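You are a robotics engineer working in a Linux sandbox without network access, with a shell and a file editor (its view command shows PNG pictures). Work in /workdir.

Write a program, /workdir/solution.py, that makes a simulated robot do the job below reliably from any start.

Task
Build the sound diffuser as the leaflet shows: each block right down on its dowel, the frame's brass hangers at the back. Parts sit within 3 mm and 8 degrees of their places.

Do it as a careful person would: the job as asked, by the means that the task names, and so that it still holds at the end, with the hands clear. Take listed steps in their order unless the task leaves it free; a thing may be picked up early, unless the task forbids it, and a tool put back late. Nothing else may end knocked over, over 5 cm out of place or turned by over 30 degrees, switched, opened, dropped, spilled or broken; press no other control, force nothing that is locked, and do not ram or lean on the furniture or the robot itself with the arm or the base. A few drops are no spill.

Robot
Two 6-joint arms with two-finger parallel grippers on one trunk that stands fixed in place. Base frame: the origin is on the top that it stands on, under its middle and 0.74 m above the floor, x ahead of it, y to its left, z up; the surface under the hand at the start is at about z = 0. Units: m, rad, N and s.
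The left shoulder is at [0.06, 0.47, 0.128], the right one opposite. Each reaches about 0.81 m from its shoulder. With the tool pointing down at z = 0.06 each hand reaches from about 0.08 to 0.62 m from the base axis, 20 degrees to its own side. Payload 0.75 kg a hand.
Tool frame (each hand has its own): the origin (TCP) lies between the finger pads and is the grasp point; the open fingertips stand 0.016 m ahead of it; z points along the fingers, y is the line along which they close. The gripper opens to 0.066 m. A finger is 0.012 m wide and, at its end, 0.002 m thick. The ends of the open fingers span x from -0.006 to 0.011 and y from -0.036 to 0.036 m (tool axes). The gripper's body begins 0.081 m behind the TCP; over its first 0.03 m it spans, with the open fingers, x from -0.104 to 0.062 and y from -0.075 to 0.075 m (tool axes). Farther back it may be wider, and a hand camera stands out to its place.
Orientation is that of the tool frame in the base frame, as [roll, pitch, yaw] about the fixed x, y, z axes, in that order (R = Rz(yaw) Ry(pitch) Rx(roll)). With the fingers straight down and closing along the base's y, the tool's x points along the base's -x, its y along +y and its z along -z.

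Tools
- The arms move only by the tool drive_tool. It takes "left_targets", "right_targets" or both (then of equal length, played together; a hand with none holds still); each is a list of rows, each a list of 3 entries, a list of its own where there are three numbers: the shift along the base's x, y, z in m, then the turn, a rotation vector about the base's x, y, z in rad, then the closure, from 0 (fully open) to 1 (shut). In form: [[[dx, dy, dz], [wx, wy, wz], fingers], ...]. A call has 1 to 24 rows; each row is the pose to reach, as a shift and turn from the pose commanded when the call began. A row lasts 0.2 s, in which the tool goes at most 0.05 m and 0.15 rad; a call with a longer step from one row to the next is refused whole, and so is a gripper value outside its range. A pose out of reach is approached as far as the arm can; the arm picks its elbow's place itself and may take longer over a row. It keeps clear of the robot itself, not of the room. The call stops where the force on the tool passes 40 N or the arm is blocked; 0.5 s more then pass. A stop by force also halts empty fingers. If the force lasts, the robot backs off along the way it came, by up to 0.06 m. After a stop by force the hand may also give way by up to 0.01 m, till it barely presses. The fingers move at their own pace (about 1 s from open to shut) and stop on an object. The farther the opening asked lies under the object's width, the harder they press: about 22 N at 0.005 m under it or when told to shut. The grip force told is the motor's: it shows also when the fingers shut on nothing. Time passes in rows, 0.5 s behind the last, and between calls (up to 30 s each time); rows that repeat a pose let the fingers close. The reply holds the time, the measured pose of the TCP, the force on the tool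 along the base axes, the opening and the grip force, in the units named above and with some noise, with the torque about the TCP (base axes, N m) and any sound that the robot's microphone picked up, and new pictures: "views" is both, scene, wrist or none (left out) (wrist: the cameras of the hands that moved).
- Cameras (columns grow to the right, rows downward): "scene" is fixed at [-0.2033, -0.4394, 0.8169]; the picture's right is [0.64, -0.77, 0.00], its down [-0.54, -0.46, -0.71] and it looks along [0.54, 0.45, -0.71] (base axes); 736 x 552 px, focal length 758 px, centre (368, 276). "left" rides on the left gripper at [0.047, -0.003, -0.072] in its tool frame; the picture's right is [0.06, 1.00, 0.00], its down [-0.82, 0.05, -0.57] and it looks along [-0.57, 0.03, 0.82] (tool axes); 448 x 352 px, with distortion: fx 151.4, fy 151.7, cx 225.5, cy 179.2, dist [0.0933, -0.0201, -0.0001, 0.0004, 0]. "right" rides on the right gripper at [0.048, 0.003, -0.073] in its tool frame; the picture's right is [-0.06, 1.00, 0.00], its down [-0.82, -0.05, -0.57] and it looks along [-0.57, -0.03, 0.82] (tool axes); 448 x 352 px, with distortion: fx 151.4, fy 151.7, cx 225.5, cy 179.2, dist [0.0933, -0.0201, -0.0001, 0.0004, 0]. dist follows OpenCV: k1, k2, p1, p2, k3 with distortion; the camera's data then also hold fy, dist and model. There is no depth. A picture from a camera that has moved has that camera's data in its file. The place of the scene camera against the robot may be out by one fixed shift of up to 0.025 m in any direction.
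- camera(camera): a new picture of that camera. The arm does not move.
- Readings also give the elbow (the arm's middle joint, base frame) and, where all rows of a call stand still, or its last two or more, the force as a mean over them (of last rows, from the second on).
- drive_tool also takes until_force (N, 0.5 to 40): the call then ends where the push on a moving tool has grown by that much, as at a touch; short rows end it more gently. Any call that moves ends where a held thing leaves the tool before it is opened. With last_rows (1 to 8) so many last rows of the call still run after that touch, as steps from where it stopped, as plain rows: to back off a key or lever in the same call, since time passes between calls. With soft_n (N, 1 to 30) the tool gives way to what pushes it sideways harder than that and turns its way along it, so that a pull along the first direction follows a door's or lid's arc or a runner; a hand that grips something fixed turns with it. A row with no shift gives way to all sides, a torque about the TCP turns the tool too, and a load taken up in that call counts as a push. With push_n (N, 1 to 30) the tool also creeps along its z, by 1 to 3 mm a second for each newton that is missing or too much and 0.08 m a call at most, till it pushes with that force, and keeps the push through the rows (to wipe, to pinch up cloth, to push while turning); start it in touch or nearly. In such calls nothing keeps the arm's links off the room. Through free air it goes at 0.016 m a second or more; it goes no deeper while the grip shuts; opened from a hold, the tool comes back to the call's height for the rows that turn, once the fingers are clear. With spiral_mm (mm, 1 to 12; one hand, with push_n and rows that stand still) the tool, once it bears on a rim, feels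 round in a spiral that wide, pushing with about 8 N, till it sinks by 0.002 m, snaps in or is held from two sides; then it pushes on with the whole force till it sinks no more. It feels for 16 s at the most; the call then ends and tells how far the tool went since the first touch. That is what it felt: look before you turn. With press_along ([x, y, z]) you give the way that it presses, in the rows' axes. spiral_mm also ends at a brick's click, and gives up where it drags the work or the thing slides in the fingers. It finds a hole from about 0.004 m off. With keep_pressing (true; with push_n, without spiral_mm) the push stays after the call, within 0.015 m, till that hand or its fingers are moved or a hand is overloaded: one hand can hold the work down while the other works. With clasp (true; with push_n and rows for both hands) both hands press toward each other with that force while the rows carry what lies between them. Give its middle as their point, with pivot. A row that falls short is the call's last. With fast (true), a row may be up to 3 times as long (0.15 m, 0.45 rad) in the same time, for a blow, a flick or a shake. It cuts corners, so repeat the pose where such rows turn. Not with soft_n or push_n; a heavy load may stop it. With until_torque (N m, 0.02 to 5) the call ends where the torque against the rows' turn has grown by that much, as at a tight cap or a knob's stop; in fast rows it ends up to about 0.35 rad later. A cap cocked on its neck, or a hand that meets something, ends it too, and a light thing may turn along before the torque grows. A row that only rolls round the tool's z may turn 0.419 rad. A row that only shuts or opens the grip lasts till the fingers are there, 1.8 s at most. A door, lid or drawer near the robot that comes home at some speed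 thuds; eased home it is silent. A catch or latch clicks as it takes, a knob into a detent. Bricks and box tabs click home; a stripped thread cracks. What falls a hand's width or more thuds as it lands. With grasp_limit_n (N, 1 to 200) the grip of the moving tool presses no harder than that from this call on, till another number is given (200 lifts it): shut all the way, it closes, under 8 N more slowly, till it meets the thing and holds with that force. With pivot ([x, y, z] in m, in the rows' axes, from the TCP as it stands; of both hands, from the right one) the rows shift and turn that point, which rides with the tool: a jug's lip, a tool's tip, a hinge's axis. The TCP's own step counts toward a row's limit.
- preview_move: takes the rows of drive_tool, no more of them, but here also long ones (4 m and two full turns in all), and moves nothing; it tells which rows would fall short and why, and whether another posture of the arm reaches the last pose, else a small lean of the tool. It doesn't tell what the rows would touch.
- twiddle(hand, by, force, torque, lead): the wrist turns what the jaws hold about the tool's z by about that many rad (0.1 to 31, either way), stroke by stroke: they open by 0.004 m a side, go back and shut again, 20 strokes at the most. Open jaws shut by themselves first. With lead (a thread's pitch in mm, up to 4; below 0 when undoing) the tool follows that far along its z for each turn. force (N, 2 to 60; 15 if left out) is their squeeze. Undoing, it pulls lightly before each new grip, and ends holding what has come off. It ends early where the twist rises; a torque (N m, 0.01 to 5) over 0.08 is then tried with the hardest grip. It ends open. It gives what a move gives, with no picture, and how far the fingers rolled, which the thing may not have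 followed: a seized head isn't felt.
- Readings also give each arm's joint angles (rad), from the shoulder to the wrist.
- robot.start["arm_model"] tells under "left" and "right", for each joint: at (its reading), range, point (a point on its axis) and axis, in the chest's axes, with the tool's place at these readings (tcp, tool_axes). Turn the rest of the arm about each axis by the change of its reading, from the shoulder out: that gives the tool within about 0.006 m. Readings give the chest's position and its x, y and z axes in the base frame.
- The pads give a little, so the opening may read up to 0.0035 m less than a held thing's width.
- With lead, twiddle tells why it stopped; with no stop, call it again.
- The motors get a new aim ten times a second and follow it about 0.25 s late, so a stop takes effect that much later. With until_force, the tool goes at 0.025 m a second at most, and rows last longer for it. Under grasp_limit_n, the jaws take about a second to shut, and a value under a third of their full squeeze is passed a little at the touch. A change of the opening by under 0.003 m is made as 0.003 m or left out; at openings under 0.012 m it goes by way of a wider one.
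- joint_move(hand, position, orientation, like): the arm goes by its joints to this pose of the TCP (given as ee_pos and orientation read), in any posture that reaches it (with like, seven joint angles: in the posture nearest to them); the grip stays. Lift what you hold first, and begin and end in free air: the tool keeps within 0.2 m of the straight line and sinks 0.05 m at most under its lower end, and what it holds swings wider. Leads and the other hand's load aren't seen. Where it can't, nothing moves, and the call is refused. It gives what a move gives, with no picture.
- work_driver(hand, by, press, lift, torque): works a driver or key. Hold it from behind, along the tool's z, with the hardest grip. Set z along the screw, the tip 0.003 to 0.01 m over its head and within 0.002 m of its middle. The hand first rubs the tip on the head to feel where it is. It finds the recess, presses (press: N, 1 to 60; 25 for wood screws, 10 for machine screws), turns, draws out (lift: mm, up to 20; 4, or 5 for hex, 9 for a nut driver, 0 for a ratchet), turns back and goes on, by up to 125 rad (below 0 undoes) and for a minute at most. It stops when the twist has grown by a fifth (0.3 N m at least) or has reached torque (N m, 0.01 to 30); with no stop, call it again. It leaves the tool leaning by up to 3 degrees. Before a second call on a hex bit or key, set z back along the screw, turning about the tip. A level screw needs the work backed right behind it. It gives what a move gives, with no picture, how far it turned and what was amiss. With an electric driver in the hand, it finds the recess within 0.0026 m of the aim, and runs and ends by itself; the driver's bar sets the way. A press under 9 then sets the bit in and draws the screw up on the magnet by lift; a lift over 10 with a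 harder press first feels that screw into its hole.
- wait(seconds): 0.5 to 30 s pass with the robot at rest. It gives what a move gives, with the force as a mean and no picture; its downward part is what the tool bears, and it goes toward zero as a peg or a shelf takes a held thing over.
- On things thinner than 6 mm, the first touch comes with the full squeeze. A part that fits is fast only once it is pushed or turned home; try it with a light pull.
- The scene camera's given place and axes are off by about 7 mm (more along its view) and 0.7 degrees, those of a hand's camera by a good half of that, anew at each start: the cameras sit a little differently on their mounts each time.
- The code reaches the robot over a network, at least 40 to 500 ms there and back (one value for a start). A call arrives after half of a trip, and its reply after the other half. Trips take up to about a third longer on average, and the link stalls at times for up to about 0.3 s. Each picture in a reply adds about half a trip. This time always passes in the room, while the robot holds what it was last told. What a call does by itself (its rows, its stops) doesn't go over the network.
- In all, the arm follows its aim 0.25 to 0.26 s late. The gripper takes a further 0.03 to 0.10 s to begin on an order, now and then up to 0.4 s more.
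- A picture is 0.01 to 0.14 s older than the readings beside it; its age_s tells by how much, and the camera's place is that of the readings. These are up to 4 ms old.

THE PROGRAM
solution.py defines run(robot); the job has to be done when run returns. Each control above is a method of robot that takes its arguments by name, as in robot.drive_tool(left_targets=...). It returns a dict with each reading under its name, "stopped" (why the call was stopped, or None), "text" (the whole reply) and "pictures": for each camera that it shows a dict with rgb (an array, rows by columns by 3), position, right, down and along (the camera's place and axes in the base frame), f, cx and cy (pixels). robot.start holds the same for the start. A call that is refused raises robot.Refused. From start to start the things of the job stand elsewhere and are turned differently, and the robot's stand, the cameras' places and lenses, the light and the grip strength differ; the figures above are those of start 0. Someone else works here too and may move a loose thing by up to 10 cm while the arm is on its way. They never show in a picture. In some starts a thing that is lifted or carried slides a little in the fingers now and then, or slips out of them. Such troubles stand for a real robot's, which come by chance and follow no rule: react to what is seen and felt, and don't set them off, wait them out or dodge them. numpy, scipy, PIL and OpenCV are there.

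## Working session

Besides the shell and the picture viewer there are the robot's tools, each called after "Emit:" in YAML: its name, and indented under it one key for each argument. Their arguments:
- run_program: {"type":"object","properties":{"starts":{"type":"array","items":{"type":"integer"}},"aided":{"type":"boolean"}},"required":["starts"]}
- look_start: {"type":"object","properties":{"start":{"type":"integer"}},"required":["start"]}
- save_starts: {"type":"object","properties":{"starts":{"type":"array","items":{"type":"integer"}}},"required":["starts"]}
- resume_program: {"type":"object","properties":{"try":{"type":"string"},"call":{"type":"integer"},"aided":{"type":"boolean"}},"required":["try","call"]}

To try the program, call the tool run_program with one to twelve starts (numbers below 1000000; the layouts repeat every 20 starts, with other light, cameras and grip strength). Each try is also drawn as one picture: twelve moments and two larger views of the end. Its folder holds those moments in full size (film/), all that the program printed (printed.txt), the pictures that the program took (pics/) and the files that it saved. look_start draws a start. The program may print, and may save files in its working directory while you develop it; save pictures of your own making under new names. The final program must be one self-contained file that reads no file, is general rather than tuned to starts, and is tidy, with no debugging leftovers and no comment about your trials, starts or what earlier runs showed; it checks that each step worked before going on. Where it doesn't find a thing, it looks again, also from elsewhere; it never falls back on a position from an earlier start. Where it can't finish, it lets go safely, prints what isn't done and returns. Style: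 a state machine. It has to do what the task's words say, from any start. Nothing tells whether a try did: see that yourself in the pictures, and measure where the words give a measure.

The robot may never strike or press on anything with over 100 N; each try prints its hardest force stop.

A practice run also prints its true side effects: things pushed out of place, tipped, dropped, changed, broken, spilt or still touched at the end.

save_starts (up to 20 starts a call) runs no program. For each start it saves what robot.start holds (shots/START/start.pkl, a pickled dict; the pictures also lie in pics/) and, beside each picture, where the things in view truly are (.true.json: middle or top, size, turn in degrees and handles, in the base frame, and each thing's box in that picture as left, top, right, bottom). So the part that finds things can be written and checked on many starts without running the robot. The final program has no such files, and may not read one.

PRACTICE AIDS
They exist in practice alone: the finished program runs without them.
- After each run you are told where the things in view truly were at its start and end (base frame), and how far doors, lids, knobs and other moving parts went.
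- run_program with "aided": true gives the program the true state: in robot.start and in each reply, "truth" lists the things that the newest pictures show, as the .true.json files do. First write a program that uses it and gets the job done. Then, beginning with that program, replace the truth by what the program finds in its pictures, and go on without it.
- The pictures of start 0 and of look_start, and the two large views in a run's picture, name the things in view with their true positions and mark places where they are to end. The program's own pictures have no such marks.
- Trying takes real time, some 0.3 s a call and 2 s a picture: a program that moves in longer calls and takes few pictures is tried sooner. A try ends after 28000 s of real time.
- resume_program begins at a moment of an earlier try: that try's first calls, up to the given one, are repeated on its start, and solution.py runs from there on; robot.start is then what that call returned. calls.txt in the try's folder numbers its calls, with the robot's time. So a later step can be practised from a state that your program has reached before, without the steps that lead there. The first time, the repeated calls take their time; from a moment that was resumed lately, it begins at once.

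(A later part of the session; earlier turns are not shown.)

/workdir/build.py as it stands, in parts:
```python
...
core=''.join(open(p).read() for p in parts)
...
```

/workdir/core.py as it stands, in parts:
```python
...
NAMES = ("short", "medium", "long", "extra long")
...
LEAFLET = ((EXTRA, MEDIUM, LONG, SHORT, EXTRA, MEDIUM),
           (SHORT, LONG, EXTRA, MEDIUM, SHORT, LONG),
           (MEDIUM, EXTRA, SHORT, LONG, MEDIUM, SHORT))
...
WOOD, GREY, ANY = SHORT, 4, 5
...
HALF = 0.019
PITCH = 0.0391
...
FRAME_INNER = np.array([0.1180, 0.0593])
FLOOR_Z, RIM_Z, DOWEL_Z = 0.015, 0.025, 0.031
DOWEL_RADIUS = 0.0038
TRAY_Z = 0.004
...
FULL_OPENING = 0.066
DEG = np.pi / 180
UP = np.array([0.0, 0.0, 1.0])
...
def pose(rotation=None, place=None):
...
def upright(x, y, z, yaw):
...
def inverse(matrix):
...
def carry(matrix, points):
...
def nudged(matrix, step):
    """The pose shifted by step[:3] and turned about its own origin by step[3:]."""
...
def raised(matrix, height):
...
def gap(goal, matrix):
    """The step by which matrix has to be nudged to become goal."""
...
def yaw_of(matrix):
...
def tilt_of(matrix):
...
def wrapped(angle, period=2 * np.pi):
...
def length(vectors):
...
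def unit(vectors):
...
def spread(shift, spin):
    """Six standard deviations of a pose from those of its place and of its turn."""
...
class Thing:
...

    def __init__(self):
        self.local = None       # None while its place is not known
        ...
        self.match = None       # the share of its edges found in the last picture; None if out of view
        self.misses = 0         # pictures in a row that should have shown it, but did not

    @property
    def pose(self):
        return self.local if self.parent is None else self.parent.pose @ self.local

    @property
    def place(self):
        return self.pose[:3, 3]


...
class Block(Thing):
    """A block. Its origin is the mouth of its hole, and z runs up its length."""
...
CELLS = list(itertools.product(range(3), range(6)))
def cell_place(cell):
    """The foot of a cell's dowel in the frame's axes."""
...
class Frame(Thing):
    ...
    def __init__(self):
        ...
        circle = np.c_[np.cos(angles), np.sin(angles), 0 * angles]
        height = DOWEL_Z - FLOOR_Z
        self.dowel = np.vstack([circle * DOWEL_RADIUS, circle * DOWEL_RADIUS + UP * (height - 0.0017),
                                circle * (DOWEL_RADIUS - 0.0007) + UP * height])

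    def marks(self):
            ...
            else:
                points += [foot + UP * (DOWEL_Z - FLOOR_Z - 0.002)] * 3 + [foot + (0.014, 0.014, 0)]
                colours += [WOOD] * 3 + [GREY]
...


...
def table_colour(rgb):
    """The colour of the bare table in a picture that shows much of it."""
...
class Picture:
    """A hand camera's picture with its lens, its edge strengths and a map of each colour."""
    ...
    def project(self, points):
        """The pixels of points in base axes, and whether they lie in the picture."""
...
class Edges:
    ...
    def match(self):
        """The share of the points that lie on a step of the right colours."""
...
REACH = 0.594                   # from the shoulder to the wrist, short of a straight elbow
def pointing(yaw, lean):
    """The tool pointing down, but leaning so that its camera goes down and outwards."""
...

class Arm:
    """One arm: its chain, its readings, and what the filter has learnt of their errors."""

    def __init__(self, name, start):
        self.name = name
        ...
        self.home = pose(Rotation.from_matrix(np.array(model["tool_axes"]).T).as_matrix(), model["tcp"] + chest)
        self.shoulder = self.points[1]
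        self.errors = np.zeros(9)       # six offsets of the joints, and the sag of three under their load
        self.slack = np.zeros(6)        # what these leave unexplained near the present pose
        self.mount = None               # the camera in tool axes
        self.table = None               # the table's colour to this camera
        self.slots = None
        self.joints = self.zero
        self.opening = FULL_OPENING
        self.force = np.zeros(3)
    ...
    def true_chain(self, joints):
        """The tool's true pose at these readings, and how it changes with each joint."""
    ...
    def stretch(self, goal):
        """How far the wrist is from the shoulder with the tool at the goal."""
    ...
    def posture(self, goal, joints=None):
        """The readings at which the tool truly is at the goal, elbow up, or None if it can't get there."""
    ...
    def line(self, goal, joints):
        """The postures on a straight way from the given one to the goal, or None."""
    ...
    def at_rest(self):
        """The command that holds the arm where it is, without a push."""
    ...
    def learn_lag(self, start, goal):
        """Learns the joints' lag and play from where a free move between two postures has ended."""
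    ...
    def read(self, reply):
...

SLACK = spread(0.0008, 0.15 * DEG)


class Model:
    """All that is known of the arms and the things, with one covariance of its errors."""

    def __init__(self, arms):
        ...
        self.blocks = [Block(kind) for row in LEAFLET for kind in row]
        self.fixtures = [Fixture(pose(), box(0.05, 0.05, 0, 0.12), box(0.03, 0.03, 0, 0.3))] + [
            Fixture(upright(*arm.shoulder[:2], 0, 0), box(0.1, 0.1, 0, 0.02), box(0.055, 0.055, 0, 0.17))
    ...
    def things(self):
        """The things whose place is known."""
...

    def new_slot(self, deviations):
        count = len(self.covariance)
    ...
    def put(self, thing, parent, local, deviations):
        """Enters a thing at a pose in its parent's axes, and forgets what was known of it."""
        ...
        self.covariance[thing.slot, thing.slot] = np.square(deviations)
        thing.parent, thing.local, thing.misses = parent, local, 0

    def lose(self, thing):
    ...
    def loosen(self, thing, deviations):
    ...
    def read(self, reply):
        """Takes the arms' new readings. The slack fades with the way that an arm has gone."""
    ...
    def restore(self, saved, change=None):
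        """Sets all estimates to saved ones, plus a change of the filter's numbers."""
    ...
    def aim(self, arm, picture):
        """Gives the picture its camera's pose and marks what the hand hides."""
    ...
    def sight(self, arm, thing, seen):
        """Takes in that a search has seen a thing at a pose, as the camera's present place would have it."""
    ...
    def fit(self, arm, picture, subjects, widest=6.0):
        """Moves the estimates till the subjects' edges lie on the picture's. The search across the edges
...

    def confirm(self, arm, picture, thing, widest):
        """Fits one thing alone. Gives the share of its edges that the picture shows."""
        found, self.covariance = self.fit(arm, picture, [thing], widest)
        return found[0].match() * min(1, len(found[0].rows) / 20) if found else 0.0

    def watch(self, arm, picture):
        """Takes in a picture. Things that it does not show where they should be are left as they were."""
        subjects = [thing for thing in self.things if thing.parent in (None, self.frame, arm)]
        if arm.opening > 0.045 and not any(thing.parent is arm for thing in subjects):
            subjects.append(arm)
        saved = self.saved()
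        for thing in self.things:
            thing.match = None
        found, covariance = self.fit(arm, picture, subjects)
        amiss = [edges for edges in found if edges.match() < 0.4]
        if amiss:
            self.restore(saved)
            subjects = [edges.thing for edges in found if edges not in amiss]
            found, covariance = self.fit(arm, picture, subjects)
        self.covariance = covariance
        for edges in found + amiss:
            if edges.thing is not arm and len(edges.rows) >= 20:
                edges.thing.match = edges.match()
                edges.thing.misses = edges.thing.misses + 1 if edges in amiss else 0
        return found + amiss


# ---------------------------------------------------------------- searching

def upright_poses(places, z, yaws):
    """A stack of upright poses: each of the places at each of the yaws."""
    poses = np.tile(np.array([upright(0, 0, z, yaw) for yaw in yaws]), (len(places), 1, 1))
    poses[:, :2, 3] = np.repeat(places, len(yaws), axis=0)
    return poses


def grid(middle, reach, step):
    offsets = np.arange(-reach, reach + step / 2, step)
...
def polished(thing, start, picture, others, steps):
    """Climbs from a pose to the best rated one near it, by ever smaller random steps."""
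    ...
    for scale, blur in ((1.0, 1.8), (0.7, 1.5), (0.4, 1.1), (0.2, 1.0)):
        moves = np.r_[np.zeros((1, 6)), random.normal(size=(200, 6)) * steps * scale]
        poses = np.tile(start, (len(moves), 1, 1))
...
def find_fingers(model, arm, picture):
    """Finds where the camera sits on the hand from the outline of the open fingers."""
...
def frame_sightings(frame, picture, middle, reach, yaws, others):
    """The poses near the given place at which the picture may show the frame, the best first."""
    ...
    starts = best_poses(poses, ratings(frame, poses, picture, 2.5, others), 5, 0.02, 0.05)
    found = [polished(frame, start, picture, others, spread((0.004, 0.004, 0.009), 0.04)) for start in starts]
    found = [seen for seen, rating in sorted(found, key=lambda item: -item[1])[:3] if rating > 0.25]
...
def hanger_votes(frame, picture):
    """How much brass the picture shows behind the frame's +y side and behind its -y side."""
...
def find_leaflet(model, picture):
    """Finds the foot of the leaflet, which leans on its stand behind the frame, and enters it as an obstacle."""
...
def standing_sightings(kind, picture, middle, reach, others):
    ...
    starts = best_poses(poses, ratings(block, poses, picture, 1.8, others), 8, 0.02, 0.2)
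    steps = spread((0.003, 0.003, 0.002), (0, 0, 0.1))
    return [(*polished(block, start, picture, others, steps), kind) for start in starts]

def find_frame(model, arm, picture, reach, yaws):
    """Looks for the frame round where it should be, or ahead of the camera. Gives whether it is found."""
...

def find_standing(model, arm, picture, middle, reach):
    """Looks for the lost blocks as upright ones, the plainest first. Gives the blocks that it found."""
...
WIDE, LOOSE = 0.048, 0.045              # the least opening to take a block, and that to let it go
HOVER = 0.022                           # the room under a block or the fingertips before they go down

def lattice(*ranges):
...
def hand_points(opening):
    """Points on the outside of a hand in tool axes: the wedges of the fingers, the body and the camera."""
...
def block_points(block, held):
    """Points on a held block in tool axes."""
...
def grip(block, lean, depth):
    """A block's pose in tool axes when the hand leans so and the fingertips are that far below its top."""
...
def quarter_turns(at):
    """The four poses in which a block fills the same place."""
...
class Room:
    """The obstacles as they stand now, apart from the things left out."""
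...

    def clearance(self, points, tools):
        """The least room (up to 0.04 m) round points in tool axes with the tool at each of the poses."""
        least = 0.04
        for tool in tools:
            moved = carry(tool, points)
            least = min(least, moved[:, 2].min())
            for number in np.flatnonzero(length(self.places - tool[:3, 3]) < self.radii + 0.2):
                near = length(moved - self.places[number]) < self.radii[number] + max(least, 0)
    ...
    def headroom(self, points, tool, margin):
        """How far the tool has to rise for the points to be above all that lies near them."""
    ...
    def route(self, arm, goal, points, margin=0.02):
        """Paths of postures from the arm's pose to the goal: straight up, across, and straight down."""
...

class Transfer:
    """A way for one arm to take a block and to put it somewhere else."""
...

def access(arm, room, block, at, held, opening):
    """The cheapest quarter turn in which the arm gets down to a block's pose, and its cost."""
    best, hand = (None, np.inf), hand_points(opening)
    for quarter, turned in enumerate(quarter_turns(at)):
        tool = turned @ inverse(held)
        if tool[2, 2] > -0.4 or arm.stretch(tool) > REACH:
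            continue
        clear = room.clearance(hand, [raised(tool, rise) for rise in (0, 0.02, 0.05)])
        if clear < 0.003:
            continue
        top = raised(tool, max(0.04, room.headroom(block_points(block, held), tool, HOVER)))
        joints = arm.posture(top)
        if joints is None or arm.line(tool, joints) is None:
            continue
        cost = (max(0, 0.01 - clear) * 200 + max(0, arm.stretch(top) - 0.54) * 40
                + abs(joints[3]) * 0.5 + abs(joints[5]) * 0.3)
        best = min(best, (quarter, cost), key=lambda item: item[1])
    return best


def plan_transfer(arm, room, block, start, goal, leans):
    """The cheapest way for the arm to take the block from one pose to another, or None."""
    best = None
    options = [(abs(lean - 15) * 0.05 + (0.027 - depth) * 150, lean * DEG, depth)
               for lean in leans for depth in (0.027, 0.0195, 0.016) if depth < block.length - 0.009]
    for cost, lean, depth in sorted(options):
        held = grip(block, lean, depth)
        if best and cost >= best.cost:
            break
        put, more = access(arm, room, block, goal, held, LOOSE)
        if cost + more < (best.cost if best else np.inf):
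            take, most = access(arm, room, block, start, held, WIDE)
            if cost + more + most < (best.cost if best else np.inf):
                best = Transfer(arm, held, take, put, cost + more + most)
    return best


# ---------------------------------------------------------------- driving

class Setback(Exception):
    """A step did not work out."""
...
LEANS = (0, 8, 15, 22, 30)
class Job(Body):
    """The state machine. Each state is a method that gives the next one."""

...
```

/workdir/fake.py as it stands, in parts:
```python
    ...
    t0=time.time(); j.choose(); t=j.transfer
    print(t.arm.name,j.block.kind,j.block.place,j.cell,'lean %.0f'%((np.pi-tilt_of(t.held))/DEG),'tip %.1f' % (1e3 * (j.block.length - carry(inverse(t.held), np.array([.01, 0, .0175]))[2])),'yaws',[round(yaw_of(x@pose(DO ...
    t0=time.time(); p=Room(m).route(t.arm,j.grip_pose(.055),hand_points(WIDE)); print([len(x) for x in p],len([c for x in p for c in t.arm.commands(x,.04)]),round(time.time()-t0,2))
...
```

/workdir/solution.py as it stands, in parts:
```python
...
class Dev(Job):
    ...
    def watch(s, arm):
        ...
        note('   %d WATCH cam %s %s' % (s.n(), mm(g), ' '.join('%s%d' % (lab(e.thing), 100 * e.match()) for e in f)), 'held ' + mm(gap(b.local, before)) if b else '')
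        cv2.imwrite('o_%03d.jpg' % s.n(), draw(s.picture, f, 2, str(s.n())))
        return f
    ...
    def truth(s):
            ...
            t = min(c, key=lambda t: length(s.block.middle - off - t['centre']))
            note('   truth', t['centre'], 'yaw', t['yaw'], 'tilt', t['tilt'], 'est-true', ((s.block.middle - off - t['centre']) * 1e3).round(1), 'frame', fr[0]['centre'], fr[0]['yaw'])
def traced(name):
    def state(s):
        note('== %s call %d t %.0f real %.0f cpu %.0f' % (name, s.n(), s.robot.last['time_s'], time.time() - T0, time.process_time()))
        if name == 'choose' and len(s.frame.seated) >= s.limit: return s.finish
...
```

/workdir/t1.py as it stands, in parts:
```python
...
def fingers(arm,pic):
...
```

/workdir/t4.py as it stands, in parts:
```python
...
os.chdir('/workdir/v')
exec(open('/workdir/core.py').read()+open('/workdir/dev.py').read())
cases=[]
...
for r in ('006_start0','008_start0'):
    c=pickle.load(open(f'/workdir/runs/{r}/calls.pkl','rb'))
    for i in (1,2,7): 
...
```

```bash
cd /workdir; grep "^==" runs/009_start*/log.txt | cut -c1-90; python3 - <<'E'
p='src/40_filter.py'; s=open(p).read()
s=s.replace("SLACK = spread(0.0008, 0.15 * DEG)","SLACK = spread(0.0011, 0.2 * DEG)\nSURE = 0.62                     # a thing is where it is thought to be if that share of its edges shows")
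old=s[s.index("    def confirm(self"):]
new='''    def confirm(self, arm, picture, thing, widest):
        """Fits one thing alone, with all that sits in it. Gives the share of its edges that the picture shows."""
        parts = list(self.frame.seated.values()) if thing is self.frame else []
        found, self.covariance = self.fit(arm, picture, [thing] + parts, widest)
        return agreement(found)

    def watch(self, arm, picture):
        """Takes in a picture. Things that it does not show where they should be are left as they were."""
        subjects = [thing for thing in self.things if thing.parent in (None, self.frame, arm)]
        if arm.opening > 0.045 and not any(thing.parent is arm for thing in subjects):
            subjects.append(arm)
        tries, saved = [], self.saved()
        for looseness in (0, 3):
            self.restore(saved)
            self.covariance[arm.slots[1], arm.slots[1]] += (looseness * SLACK) ** 2
            before = self.saved()
            found, covariance = self.fit(arm, picture, subjects)
            share = agreement([edges for edges in found if arm not in (edges.thing, edges.thing.parent)])
            tries.append((share - 0.03 * looseness, before, self.saved(), found, covariance))
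            if share > 0.7:
                break
        _, before, after, found, covariance = max(tries, key=lambda each: each[0])
        self.restore(after)
        framed = [edges for edges in found if self.frame in (edges.thing, edges.thing.parent)]
        amiss = [edges for edges in found if edges.match() < 0.45 or edges in framed and agreement(framed) < 0.55]
        if amiss:
            self.restore(before)
            found, covariance = self.fit(arm, picture, [edges.thing for edges in found if edges not in amiss])
        self.covariance = covariance
        for thing in self.things:
            thing.match = None
        for edges in found + amiss:
            if edges.thing is not arm and len(edges.rows) >= 20:
                edges.thing.match = edges.match()
        self.frame.match = agreement(framed) if sum(len(edges.rows) for edges in framed) >= 40 else None
        return found + amiss
'''
s=s.replace(old,new)
s=s.replace("        thing.parent, thing.local, thing.misses = parent, local, 0","        thing.parent, thing.local = parent, local")
s=s.replace('''class Model:
''','''def agreement(found):
    """The share of all these edges' points that the picture shows. Very few points count for less."""
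    counts = np.array([len(edges.rows) for edges in found])
    return counts @ [edges.match() for edges in found] / max(counts.sum(), 20)


class Model:
''')
open(p,'w').write(s)
p='src/10_things.py'; s=open(p).read()
s=s.replace("        self.misses = 0         # pictures in a row that should have shown it, but did not\n","")
s=s.replace("        height = DOWEL_Z - FLOOR_Z\n","").replace("UP * (height - 0.0017)","UP * (DOWEL - 0.0017)").replace("+ UP * height])","+ UP * DOWEL])").replace("UP * (DOWEL_Z - FLOOR_Z - 0.002)","UP * (DOWEL - 0.002)")
open(p,'w').write(s)
p='src/00_head.py'; s=open(p).read()
s=s.replace("FLOOR_Z, RIM_Z, DOWEL_Z = 0.015, 0.025, 0.031\nDOWEL_RADIUS = 0.0038","FLOOR_Z, RIM_Z = 0.015, 0.025\nDOWEL, DOWEL_RADIUS = 0.016, 0.0038")
open(p,'w').write(s)
p='src/30_arm.py'; s=open(p).read()
s=s.replace('''class Arm:
    """One arm: its chain, its readings, and what the filter has learnt of their errors."""
''','''class Arm:
    """One arm: its chain, its readings, and what the filter has learnt of their errors."""
    parent = None
''')
s=s.replace("        self.shoulder = self.points[1]\n","        self.shoulder = self.points[1]\n        self.side = np.sign(self.shoulder[1])\n")
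open(p,'w').write(s)
p='src/60_room.py'; s=open(p).read()
s=s.replace("DOWEL_Z - FLOOR_Z","DOWEL")
old=s[s.index("class Transfer"):]
new='''def access(arm, room, block, at, held, opening):
    """The cheapest quarter turn in which the arm gets down to a block's pose, and its cost."""
    best, hand = (None, np.inf), hand_points(opening)
    for quarter, turned in enumerate(quarter_turns(at)):
        tool = turned @ inverse(held)
        if tool[2, 2] > -0.4 or arm.stretch(tool) > REACH:
            continue
        clear = room.clearance(hand, [raised(tool, rise) for rise in (0, 0.02, 0.05)])
        if clear < 0.003:
            continue
        top = raised(tool, max(0.04, room.headroom(block_points(block, held), tool, HOVER)))
        joints = arm.posture(top)
        if joints is None or arm.line(tool, joints) is None:
            continue
        cost = (max(0, 0.01 - clear) * 200 + max(0, arm.stretch(top) - 0.54) * 40
                + abs(joints[3]) * 0.5 + abs(joints[5]) * 0.3)
        best = min(best, (quarter, cost), key=lambda item: item[1])
    return best


def plan_grip(arm, room, block, start, goal, leans=LEANS):
    """The cheapest grip with which the arm takes the block from one pose to another, or None."""
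    best, least = None, np.inf
    options = [(abs(lean - 15) * 0.05 + (0.027 - depth) * 150, lean * DEG, depth)
               for lean in leans for depth in (0.027, 0.0195, 0.016) if depth < block.length - 0.009]
    for cost, lean, depth in sorted(options):
        held = grip(block, lean, depth)
        for at, opening in ((goal, LOOSE), (start, WIDE)):
            cost += access(arm, room, block, at, held, opening)[1] if cost < least else 0
        if cost < least:
            best, least = held, cost
    return best


def passes(frame, cell):
    """The heights at which a block meets something on its way down to a cell. With each comes the offset from
    the dowel that leaves the most room there, and that the taller neighbours allow."""
    offsets, rooms = grid(np.zeros(2), 0.0018, 0.0003), []
    for other, block in frame.seated.items():
        step = np.array([other[1] - cell[1], cell[0] - other[0]])
        if abs(step).max() == 1:
            rooms.append((block.length, np.where(step, PITCH - 2 * HALF - offsets * step, -1).max(1)))
    result = []
    for height in sorted({top for top, _ in rooms}, reverse=True):
        ahead = np.min([room for top, room in rooms if top == height], axis=0)
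        squeeze = sum(np.minimum(room + 0.0002, 0) for top, room in rooms if top > height)
        result.append((height, offsets[(np.minimum(ahead, 0.0026) + 3 * squeeze - 0.2 * length(offsets)).argmax()]))
    return result + [(DOWEL, np.zeros(2))]


class Ground:
    """A map of where the pictures have shown the bare table."""

    def __init__(self):
        self.points = lattice((0.05, 0.6, 56), (-0.6, 0.6, 121), (0, 0, 1)).reshape(56, 121, 3)
        self.bare = np.zeros((56, 121), np.uint8)

    def watch(self, picture):
        pixels, shown = picture.project(self.points)
        shown &= (picture.at(picture.covered, pixels) == 0) & (length(self.points - picture.camera[:3, 3]) < 0.45)
        self.bare[shown] = picture.at(picture.colours, pixels, WOOD)[shown] > 0.5

    def spots(self, room, radius):
        """Places on the bare table with that much free room round them."""
        size = 2 * round(radius / 0.01) + 1
        free = cv2.blur(self.bare.astype(np.float32), (size, size), borderType=cv2.BORDER_CONSTANT) > 0.96
        return [place for place in self.points[::2, ::2][free[::2, ::2]]
                if room.clearance(np.zeros((1, 3)), [pose(None, place + UP * 0.02)], radius + 0.015, False) > radius]
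'''
s=s.replace(old,new)
s=s.replace("HOVER = 0.022  ","LEANS = (0, 8, 15, 22, 30)              # of the hand on an upright block, in degrees\nHOVER = 0.022  ")
s=s.replace('''    def clearance(self, points, tools):
        """The least room (up to 0.04 m) round points in tool axes with the tool at each of the poses."""
        least = 0.04
        for tool in tools:
            moved = carry(tool, points)
            least = min(least, moved[:, 2].min())
''','''    def clearance(self, points, tools, least=0.04, table=True):
        """The least room (up to the given one) round points in tool axes with the tool at each of the poses."""
        for tool in tools:
            moved = carry(tool, points)
            least = min(least, moved[:, 2].min()) if table else least
''')
open(p,'w').write(s)
E
cat > src/80_job.py <<'E'


# ---------------------------------------------------------------- the job

SLID = spread((0.001, 0.0003, 0.001), (0.3 * DEG, 1.2 * DEG, 0.5 * DEG))    # how a block may shift in the fingers
PUSHED = spread((0.001, 0.001, 0), (0, 0, 0.4 * DEG))                       # and the frame when it is touched
FEELERS = np.array([(0, 0), (0, 0), (1, 0), (-1, 0), (0, 1), (0, -1)]) * 0.001
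PATIENCE = 8                    # setbacks in a row after which the job is given up


class Job(Body):
    """The state machine. Each state is a method that gives the next one."""

    def __init__(self, robot):
        super().__init__(robot)
        self.frame = self.model.frame
        self.arm = self.arms[0]         # the arm at work,
        self.block = self.held = None   # the block that it is to take, with its planned pose in tool axes,
        self.cell = self.spot = None    # and where that goes: to a cell, or else to a pose on the table
        self.quarter = 0                # the quarter turn in which the block is taken or put
        self.setbacks = 0

    def run(self):
        state = self.survey
        while state:
            try:
                state = state()
            except (Setback, self.robot.Refused) as trouble:
                print("Setback:", trouble)
                self.setbacks += 1
                state = self.recover if self.setbacks < PATIENCE else self.finish if self.setbacks == PATIENCE else None

    # ---- looking round

    def survey(self):
        """Finds the frame with each arm's camera, and with it the arm's errors; then the leaflet and the blocks."""
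        model = self.model
        for arm in self.arms:
            self.use(arm)
            self.locate_frame()
            x, y = self.frame.place[:2]
            if arm is self.arms[0]:
                self.lookout(x + 0.03, y, 0.22)
                if np.diff(hanger_votes(self.frame, self.picture)) > 0:
                    self.frame.local = self.frame.local @ upright(0, 0, 0, np.pi)
                self.lookout(x - 0.02, y + 0.02, 0.2, 0, 25 * DEG)
                find_leaflet(model, self.picture)
            self.lookout(x, y + 0.05 * arm.side, 0.2, -arm.side * 70 * DEG, 15 * DEG)
            for ahead, aside in ((0.03, 0.25), (0.08, 0.31)):
                self.scan(x + ahead, y + aside * arm.side)
        return self.search

    def locate_frame(self):
        """Looks for the frame from one place after another."""
        known = self.frame.local is not None
        x, y = self.frame.place[:2] if known else (0.28, 0.07)
        yaws = (yaw_of(self.frame.pose) if known else -np.pi / 2) + np.arange(-24, 25, 4) * DEG
        for ahead, aside in ((0.01, 0.02), (-0.05, 0), (0.07, 0), (0, 0.08), (0, -0.08), (-0.1, 0.03)):
            self.travel(self.view(x + ahead, y + aside * self.arm.side, 0.25), look=True)
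            if find_frame(self.model, self.arm, self.picture, yaws):
                return self.watch()
        raise Setback("the frame is not to be seen")

    def scan(self, x, y):
        """Looks down near a place. Forgets the loose blocks that are gone, and finds those that are there."""
        self.lookout(x, y, 0.24)
        camera = self.arm.camera[:3, 3]
        for block in self.model.loose:
            if block.match is not None and block.match < 0.45 and length((block.place - camera)[:2]) < 0.2:
                self.model.lose(block)
        if find_standing(self.model, self.arm, self.picture, camera + (0.05, 0, 0), 0.17):
            self.watch()

    def search(self):
        """Looks for lost blocks, first where the last one was seen and then all over the table."""
        places = sorted(itertools.product((0.14, 0.28, 0.4), np.arange(-0.37, 0.5, 0.14)),
                        key=lambda place: length(place - self.last_seen[:2]))
        for x, y in [self.last_seen[:2] - (0.02, 0)] + places:
            if not self.model.lost:
                break
            self.use(self.arms[int(y < self.frame.place[1] - 0.06)])
            self.scan(x, y)
        return self.choose

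    # ---- choosing the next move

    def cell_pose(self, cell):
        return self.frame.pose @ pose(None, cell_place(cell))

    def choose(self):
        """Picks a block for the leaflet's present step, and an arm, a grip and a cell for it."""
        cells = [cell for cell in CELLS if cell not in self.frame.seated]
        if not cells:
            return self.finish
        kind = min(LEAFLET[row][column] for row, column in cells)
        cells = [cell for cell in cells if LEAFLET[cell[0]][cell[1]] == kind]
        blocks = [block for block in self.model.loose if block.kind == kind]
        if not blocks:
            raise Setback("no %s block is to be seen" % NAMES[kind])

        def rank(option):
            arm, block, cell = option
            return ((block.place[1] - self.frame.place[1]) * arm.side < 0, arm is not self.arm,
                    -self.cell_pose(cell)[1, 3] * arm.side, block.place[0])

        options = sorted(itertools.product(self.arms, blocks, cells), key=rank)
        for arm, block, cell in options:
            if self.plan(arm, block, self.cell_pose(cell)):
                self.cell = cell
                return self.approach
        for arm, block, cell in options:
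            if self.plan_relay(arm, block, cell):
                return self.approach
        raise Setback("no arm gets a %s block to its dowel" % NAMES[kind])

    def plan(self, arm, block, goal, leans=LEANS):
        held = plan_grip(arm, Room(self.model, block), block, block.pose, goal, leans)
        if held is not None:
            self.use(arm)
            self.block, self.held, self.cell, self.spot = block, held, None, goal
        return held is not None

    def plan_relay(self, arm, block, cell):
        """Plans to stand the block where the other arm can take it on to the cell."""
        other, room = self.arms[arm is self.arms[0]], Room(self.model, block)
        places = sorted(self.ground.spots(room, 0.04),
                        key=lambda place: max(length(place - each.shoulder) for each in self.arms))
        for place in places[:12:3]:
            spot = upright(*place, 0)
            if (plan_grip(other, room, block, spot, self.cell_pose(cell)) is not None
                    and self.plan(arm, block, spot)):
                return True
        return False

    # ---- taking a block

    def grip_pose(self, height=0.0):
        return raised(quarter_turns(self.block.pose)[self.quarter] @ inverse(self.held), height)

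    def approach(self):
        """Goes above the block and checks that it is still there."""
        arm, block, room = self.arm, self.block, Room(self.model, self.block)
        self.last_seen = block.place
        self.quarter = access(arm, room, block, block.pose, self.held, WIDE)[0]
        if self.quarter is None:
            raise Setback("the hand has no room at the block")
        spare = room.clearance(hand_points(WIDE), [self.grip_pose()]) - (WIDE / 2 - HALF)
        arm.closure = 1 - (WIDE + np.clip(spare, 0, 0.012)) / FULL_OPENING
        for height in (0.055, 0.04):
            self.travel(self.grip_pose(height), look=True)
            if self.sees(block, spread((0.002, 0.002, 0), (0, 0, 2 * DEG))):
                return self.grasp
        self.model.lose(block)
        raise Setback("the block is not where it was")

    def grasp(self):
        arm, block, model = self.arm, self.block, self.model
        self.move(self.grip_pose(0.03))
        self.move(self.grip_pose(), look=True)
        if not self.sees(block, spread((0.002, 0.002, 0), (0, 0, 2 * DEG))):
            raise Setback("the block is not between the fingers")
        if length(gap(self.grip_pose(), arm.pose)[:3]) > 0.002:
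            self.move(self.grip_pose())
        self.set_opening(0.0)
        if abs(arm.opening - 2 * HALF) > 0.004:
            raise Setback("the fingers have missed the block")
        held = inverse(arm.pose) @ quarter_turns(block.pose)[self.quarter]
        held[1, 3] = 0
        model.put(block, arm, held, spread(0.002, 2 * DEG))
        rise = Room(model).headroom(block_points(block, held), arm.pose, HOVER)
        self.move(raised(arm.pose, max(rise, 0.03)), look=True)
        self.check_block()
        return self.bring

    # ---- putting it down

    def goal(self):
        return quarter_turns(self.spot if self.cell is None else self.cell_pose(self.cell))[self.quarter]

    def put_pose(self, height, offset=(0, 0)):
        shift = pose(None, self.frame.pose[:3, :2] @ offset + UP * height)
        return shift @ self.goal() @ inverse(self.block.local)

    def misfit(self, offset=(0, 0)):
        """How the held block lies against its goal."""
        return gap(self.block.pose, pose(None, self.frame.pose[:3, :2] @ offset) @ self.goal())

    def check_block(self):
        """Takes in the last picture, and makes sure of how the block sits in the fingers."""
        self.model.loosen(self.block, SLID)
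        if not self.sees(self.block, 5 * SLID):
            raise Setback("the block is not in the fingers as it was")

    def check_both(self):
        """Likewise, and makes sure of the frame if the block is on its way into it."""
        self.model.loosen(self.frame, PUSHED)
        self.check_block()
        if self.cell and not self.shown(self.frame, 4 * PUSHED):
            raise Setback("the frame is not where it was")

    def bring(self):
        """Carries the block till it hovers over its goal."""
        arm, block, room = self.arm, self.block, Room(self.model)
        self.quarter = 0
        self.quarter = access(arm, room, block, self.goal(), block.local, LOOSE)[0]
        if self.quarter is None:
            raise Setback("the hand has no room at the goal")
        rise = room.headroom(block_points(block, block.local), self.put_pose(0), HOVER)
        self.travel(self.put_pose(max(rise, HOVER)), look=True)
        self.check_both()
        return self.insert if self.cell else self.set_down

    def line_up(self, height, offset, free):
        """Brings the block's foot to a height, and by sight to an offset from the dowel."""
        for attempt in range(4):
            self.move(self.put_pose(height, offset), speed=0.01, free=free, look=attempt == 0)
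            if attempt == 0:
                self.check_both()
            misfit = self.misfit(offset)
            if length(misfit[:2]) < 0.001 + 0.0002 * attempt and length(misfit[3:]) < (1 + 0.3 * attempt) * DEG:
                break

    def insert(self):
        """Takes the block down past its neighbours' tops and onto the dowel, a short push at a time."""
        for number, (height, offset) in enumerate(passes(self.frame, self.cell)):
            for feeler in FEELERS:
                self.line_up(height + 0.005, offset + feeler, number == 0)
                self.move(self.put_pose(height - 0.006, offset + feeler), speed=0.005, free=False)
                if self.misfit()[2] < height - 0.003:
                    break
                self.move(raised(self.arm.pose, 0.007), speed=0.005, free=False)
            else:
                raise Setback("the block does not go down")
        return self.press

    def press(self):
        """Pushes the block down to the frame's floor."""
        for depth in (0.004, 0.007, 0.01):
            self.move(self.put_pose(-depth), speed=0.006, free=False, look=True)
            self.check_both()
            if self.misfit()[2] < 0.0012:
                return self.release
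        raise Setback("the block sticks on its dowel")

    def set_down(self):
        self.line_up(0.008, np.zeros(2), True)
        self.move(self.put_pose(-0.003), speed=0.005, free=False)
        return self.release

    def release(self):
        """Lets go, withdraws and checks how the block stands."""
        arm, block, model = self.arm, self.block, self.model
        goal, parent = self.goal(), self.frame if self.cell else None
        self.set_opening(LOOSE)
        model.put(block, parent, inverse(self.frame.pose) @ goal if parent else goal, spread(0.001, 1 * DEG))
        if self.cell:
            self.frame.seated[self.cell] = block
            model.loosen(self.frame, PUSHED)
        self.move(raised(arm.pose, 0.045), look=True)
        if not self.sees(block, spread(0.002, 3 * DEG)):
            raise Setback("the block is not where it was put")
        self.setbacks = 0
        return self.choose

    # ---- trouble, and the end

    def recover(self):
        raise Setback("no recovery yet")

    def finish(self):
        for arm in self.arms:
            self.park(arm)


def run(robot):
    Job(robot).run()
E
cat > src/70_body.py <<'E'


# ---------------------------------------------------------------- driving

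class Setback(Exception):
    """A step did not work out."""


class Body:
    """The robot as the job uses it. One arm works at a time; it moves by true poses and keeps the model up to date."""

    def __init__(self, robot):
        self.robot = robot
        self.arms = [Arm(name, robot.start) for name in ("left", "right")]
        self.arm = self.arms[0]
        self.model = Model(self.arms)
        self.ground = Ground()
        self.picture = None
        self.stopped = None

    @property
    def load(self):
        """The block in the working hand, or None."""
        return next((block for block in self.model.blocks if block.parent is self.arm), None)

    def take_in(self, reply):
        arm = self.arm
        self.model.read(reply)
        self.stopped = reply.get("stopped")
        data = reply.get("pictures", {}).get(arm.name)
        if data:
            first = arm.table is None
            if first:
                arm.table = table_colour(data["rgb"])
            self.picture = Picture(data, arm.table)
            if first:
                find_fingers(self.model, arm, self.picture)
            self.model.aim(arm, self.picture)

    def send(self, commands, look=False):
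        """Drives through commanded poses. Gives whether it got to their end without a stop."""
        arm = self.arm
        rows = [arm.command]
        for command in commands:
            step = gap(command, rows[-1])
            parts = int(max(length(step[:3]) / 0.048, length(step[3:]) / 0.145)) + 1
            rows += [nudged(rows[-1], step * (k + 1) / parts) for k in range(parts)]
        for first in range(1, len(rows), 24):
            steps = [gap(row, arm.command) for row in rows[first:first + 24]]
            targets = [[step[:3].tolist(), step[3:].tolist(), arm.closure] for step in steps]
            views = {"views": "wrist"} if look and first + 24 >= len(rows) else {}
            self.take_in(self.robot.drive_tool(**{arm.name + "_targets": targets}, **views))
            arm.command = nudged(arm.command, steps[-1])
            if self.stopped:
                arm.command = arm.at_rest()
                arm.lag_covariance[:6, :6] += np.eye(6) * 0.02 ** 2
                return False
        return True

    def follow(self, paths, speed=0.04, look=False, free=True):
        """Drives along paths of postures. A free move is one that should touch nothing."""
        arm, start = self.arm, self.arm.joints
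        commands = [command for path in paths for command in arm.commands(path, speed)] or [arm.command]
        if not self.send(commands + commands[-1:], look):
            raise Setback("the %s arm was stopped: %s" % (arm.name, self.stopped))
        if self.load and abs(arm.opening - 2 * HALF) > 0.008:
            raise Setback("the block has left the fingers")
        if free and paths:
            arm.learn_lag(start, paths[-1][-1])

    def move(self, goal, speed=0.03, **options):
        """Moves the tool straight to the goal."""
        path = self.arm.line(goal, self.arm.joints)
        if path is None:
            raise Setback("the %s arm does not reach that far" % self.arm.name)
        self.follow([path], speed, **options)

    def travel(self, goal, look=False):
        """Moves the tool to the goal over all obstacles."""
        arm, block = self.arm, self.load
        points = hand_points(max(arm.opening, FULL_OPENING * (1 - arm.closure)))
        if block:
            points = np.vstack([points, block_points(block, block.local)])
        paths = Room(self.model).route(arm, goal, points)
        if paths is None:
            raise Setback("the %s arm finds no way" % arm.name)
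        self.follow(paths, look=look)

    def set_opening(self, opening):
        self.arm.closure = 1 - opening / FULL_OPENING
        self.send([self.arm.at_rest()] * 2)

    def park(self, arm):
        """Takes an arm out of the other one's way, unless it is there."""
        self.arm = arm
        if arm.pose[1, 3] * arm.side < 0.36 or arm.pose[2, 3] < 0.18:
            self.travel(pose(pointing(0, 0), (0.27, 0.42 * arm.side, 0.25)))

    def use(self, arm):
        self.park(self.arms[arm is self.arms[0]])
        self.arm = arm

    def view(self, x, y, z, yaw=0.0, lean=0.0):
        """A pose above the table, or the nearest one that the arm reaches."""
        goal = pose(pointing(yaw, lean), (x, y, z))
        inwards = unit((self.arm.shoulder - goal[:3, 3]) * (1, 1, 0))
        while self.arm.stretch(goal) > REACH - 0.015:
            goal[:3, 3] += inwards * 0.005
        return goal

    def lookout(self, *where):
        """Takes in a picture from above the table."""
        self.travel(self.view(*where), look=True)
        self.watch()
        self.ground.watch(self.picture)

    def watch(self):
        return self.model.watch(self.arm, self.picture)

    def shown(self, thing, leeway):
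        """Whether the last picture shows a thing where it is thought to be, or else within the leeway of that."""
        if (thing.match or 0) < SURE and find_near(self.model, self.arm, self.picture, thing, leeway):
            self.watch()
        return (thing.match or 0) >= SURE

    def sees(self, thing, leeway):
        self.watch()
        return self.shown(thing, leeway)
E
python3 - <<'E'
p='/workdir/src/50_search.py'; s=open(p).read()
old=s[s.index("def find_frame"):s.index("def find_standing")]
new='''def find_frame(model, arm, picture, yaws):
    """Looks for the frame round where it should be, or ahead of the camera. Gives whether it is found."""
    frame, saved, best = model.frame, model.saved(), (0.72, None)
    new = frame.local is None
    middle = arm.camera[:3, 3] + (0.06, 0, 0) if new else frame.place
    others = [block for block in model.things[1:] if block.parent is not frame]
    for seen in frame_sightings(frame, picture, middle, 0.13, yaws, others):
        if new:
            model.put(frame, None, upright(*seen[:2, 3], 0, yaw_of(seen)), spread((0, 0, 2e-4), (1e-4, 1e-4, 0)))
        if new or arm.registered:
            model.loosen(frame, spread((0.1, 0.1, 0), (0, 0, 1)))
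        model.sight(arm, frame, seen)
        best = max(best, (model.confirm(arm, picture, frame, 2.5), model.saved()), key=lambda item: item[0])
        model.restore(saved)
        model.aim(arm, picture)
    if best[1]:
        model.restore(best[1])
        arm.registered = True
    return best[1] is not None


def find_near(model, arm, picture, thing, leeway):
    """Looks for a thing that has shifted a little. The leeway is in its parent's axes. Gives whether it is found."""
    saved = model.saved()
    model.aim(arm, picture)
    others = [other for other in model.things if thing not in (other, other.parent)]
    axes = np.eye(3) if thing.parent is None else thing.parent.pose[:3, :3]
    seen = polished(thing, thing.pose, picture, others, leeway[:, None] * np.kron(np.eye(2), axes.T))[0]
    model.loosen(thing, 2 * leeway)
    model.sight(arm, thing, seen)
    found = model.confirm(arm, picture, thing, 2.5) > SURE
    if not found:
        model.restore(saved)
    return found


'''
s=s.replace(old,new)
s=s.replace("random.normal(size=(200, 6)) * steps * scale]","random.normal(size=(200, 6)) @ steps * scale]")
s=s.replace("found = [polished(frame, start, picture, others, spread((0.004, 0.004, 0.009), 0.04)) for start in starts]","steps = np.diag(spread((0.004, 0.004, 0.009), 0.04))\n    found = [polished(frame, start, picture, others, steps) for start in starts]")
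s=s.replace("steps = spread((0.003, 0.003, 0.002), (0, 0, 0.1))","steps = np.diag(spread((0.003, 0.003, 0.002), (0, 0, 0.1)))")
open(p,'w').write(s)
p='/workdir/src/30_arm.py'; s=open(p).read()
s=s.replace("        self.slots = None\n","        self.slots = None\n        self.registered = False         # whether its camera has seen the frame\n")
open(p,'w').write(s)
p='/workdir/src/40_filter.py'; s=open(p).read()
s=s.replace('''    def new_slot(''','''    @property
    def loose(self):
        """The blocks that are known to be neither in the frame nor in a hand."""
        return [block for block in self.blocks if block.local is not None and block.parent is None]

    def new_slot(''')
open(p,'w').write(s)
p='/workdir/src/80_job.py'; s=open(p).read()
s=s.replace('''        self.arm = self.arms[0]         # the arm at work,
        self.block = self.held = None   # the block that it is to take, with its planned pose in tool axes,''','''        self.block = self.held = None   # the block to be taken, with its planned pose in tool axes,''')
s=s.replace("        self.setbacks = 0\n\n    def run","        self.last_seen = np.array([0.3, 0.0, 0.0])\n        self.setbacks = 0\n\n    def run")
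open(p,'w').write(s)
E
cat > dev.py <<'E'


# ================================================================ development only
import pickle, time, os, sys, traceback, copy
np.set_printoptions(suppress=True, linewidth=200, precision=2)
LOGF = open('log.txt', 'w')
def note(*a): print(*a, file=LOGF, flush=True)
def mm(g): return '[%s|%s]' % (' '.join('%.1f' % x for x in g[:3] * 1e3), ' '.join('%.1f' % x for x in g[3:] / DEG))
def draw(pic, found, sc=2, text=''):
    im = cv2.resize(np.clip(255 * (pic.rgb[:, :, ::-1] / 255) ** .75, 0, 255).astype(np.uint8), None, fx=sc, fy=sc, interpolation=cv2.INTER_CUBIC)
    for e in found:
        ok = (e.strengths * (abs(e.offsets) < 1)).max(1) > .25
        for u, o in zip(e.pixels, ok): cv2.circle(im, tuple(int(round((a + .5) * sc - .5)) for a in u), 1, (0, 255, 0) if o else (0, 0, 255), -1)
        u = e.pixels.mean(0) * sc; cv2.putText(im, '%d' % (100 * e.match()), (int(u[0]) - 10, int(u[1])), 0, .45, (255, 255, 255), 1)
    cv2.putText(im, text, (im.shape[1] - 60, im.shape[0] - 8), 0, .6, (0, 255, 255), 1)
    return im
class Loader(pickle.Unpickler):
    def find_class(s, module, name):
        return globals()[name] if name in globals() and not module.startswith(('numpy', 'builtins', 'scipy')) else super().find_class(module, name)
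class Dumper(pickle.Pickler):
    def persistent_id(s, o):
        return o.__name__ if isinstance(o, type) and globals().get(o.__name__) is o and o.__module__ == __name__ else None
Loader.persistent_load = lambda s, name: globals()[name]
def dump_state(job):
    import io
    def enc(o, memo):
        if isinstance(o, (Thing, Arm, Model, Ground)):
            if id(o) in memo: return memo[id(o)]
            r = memo[id(o)] = {'__cls__': type(o).__name__}
            r.update({k: enc(v, memo) for k, v in vars(o).items() if k not in ('edges', 'dowel')}); return r
        if isinstance(o, list): return [enc(x, memo) for x in o]
        if isinstance(o, dict): return {k: enc(v, memo) for k, v in o.items()}
        return o
    return enc({k: v for k, v in vars(job).items() if k not in ('robot', 'picture', 'limit')}, {})
def load_state(job, data):
    def dec(o, memo):
        if isinstance(o, dict) and '__cls__' in o:
            if id(o) in memo: return memo[id(o)]
            c = globals()[o['__cls__']]
            r = memo[id(o)] = Block(o['kind']) if c is Block else c() if c in (Frame, Ground) else c.__new__(c)
            vars(r).update({k: dec(v, memo) for k, v in o.items() if k != '__cls__'}); return r
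        if isinstance(o, list): return [dec(x, memo) for x in o]
        if isinstance(o, dict): return {k: dec(v, memo) for k, v in o.items()}
        return o
    vars(job).update(dec(data, {}))
class Tap:
    def __init__(s, robot, replay=(), base=0):
        s.robot, s.calls, s.replay, s.base = robot, [], list(replay), base
        s.start = s.replay.pop(0) if s.replay else robot.start
        s.last = s.start; s.Refused = getattr(robot, 'Refused', KeyError)
    def __getattr__(s, name):
        def call(**k):
            r = s.replay.pop(0)[2] if s.replay else getattr(s.robot, name)(**k)
            s.calls.append((name, k, r)); s.last = r
            return r
        return call
class Dev(Job):
    limit = 99
    save = True
    def n(s): return len(s.robot.calls) + s.robot.base
    def take_in(s, reply):
        super().take_in(reply)
        if s.stopped: note('   STOPPED', s.n(), s.stopped)
        t = reply.get('text', '')
        if 'sound' in t or 'heard' in t: note('   SOUND', s.n(), [l for l in t.split('\n') if 'sound' in l or 'heard' in l])
    def follow(s, paths, *a, **k):
        try: super().follow(paths, *a, **k)
        finally:
            if paths:
                arm, end = s.arm, paths[-1][-1]
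                note('   %d t%.0f %s at %s err %s F %s op %.1f%s' % (s.n(), s.robot.last['time_s'], arm.name[0], (arm.pose[:3, 3] * 1e3).round().astype(int), mm(gap(arm.pose, arm.true_chain(end)[0])), arm.force, arm.opening * 1e3, '' if k.get('free', True) else ' C'))
    def watch(s):
        arm = s.arm; cam = arm.camera; b = s.load; before = b.local if b else None; fr = s.frame.pose
        f = super().watch()
        g = gap(arm.camera, cam)
        lab = lambda t: 'g' if t is arm else 'F' if t is s.frame else ('*' if t is s.block else '') + ('SMLX' if t.parent is s.frame else 'smlx')[t.kind]
        note('   %d WATCH cam %s fr %s %s %s' % (s.n(), mm(g), (gap(s.frame.pose, fr)[:2] * 1e3).round(1), '%.0f' % (100 * (s.frame.match or 0)), ' '.join('%s%d' % (lab(e.thing), 100 * e.match()) for e in f)), 'held ' + mm(gap(b.local, before)) if b else '')
        if s.save: cv2.imwrite('o_%03d.jpg' % s.n(), draw(s.picture, f, 2, str(s.n())), [1, 80])
        return f
    def misfit(s, *a):
        g = super().misfit(*a); note('      misfit', mm(g), 'aim', np.round(np.array(a) * 1e3, 1)); return g
    def truth(s):
        T = s.robot.last.get('truth') or []
        fr = [t for t in T if 'frame' in t['name']]
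        if not fr or s.block is None or s.block.local is None: return
        off = carry(s.frame.pose, np.array([0, .0129, 0])) - fr[0]['centre']; off[2] = 0
        c = [t for t in T if t['name'] == NAMES[s.block.kind] + ' block']
        if c:
            t = min(c, key=lambda t: length(s.block.middle - off - t['centre']))
            note('   truth', t['centre'], 'yaw', t['yaw'], 'tilt', t['tilt'], 'est-true', ((s.block.middle - off - t['centre']) * 1e3).round(1), 'frame', fr[0]['centre'], fr[0]['yaw'])
def traced(name):
    def state(s):
        note('== %s call %d t %.0f real %.0f cpu %.0f' % (name, s.n(), s.robot.last['time_s'], time.time() - T0, time.process_time()))
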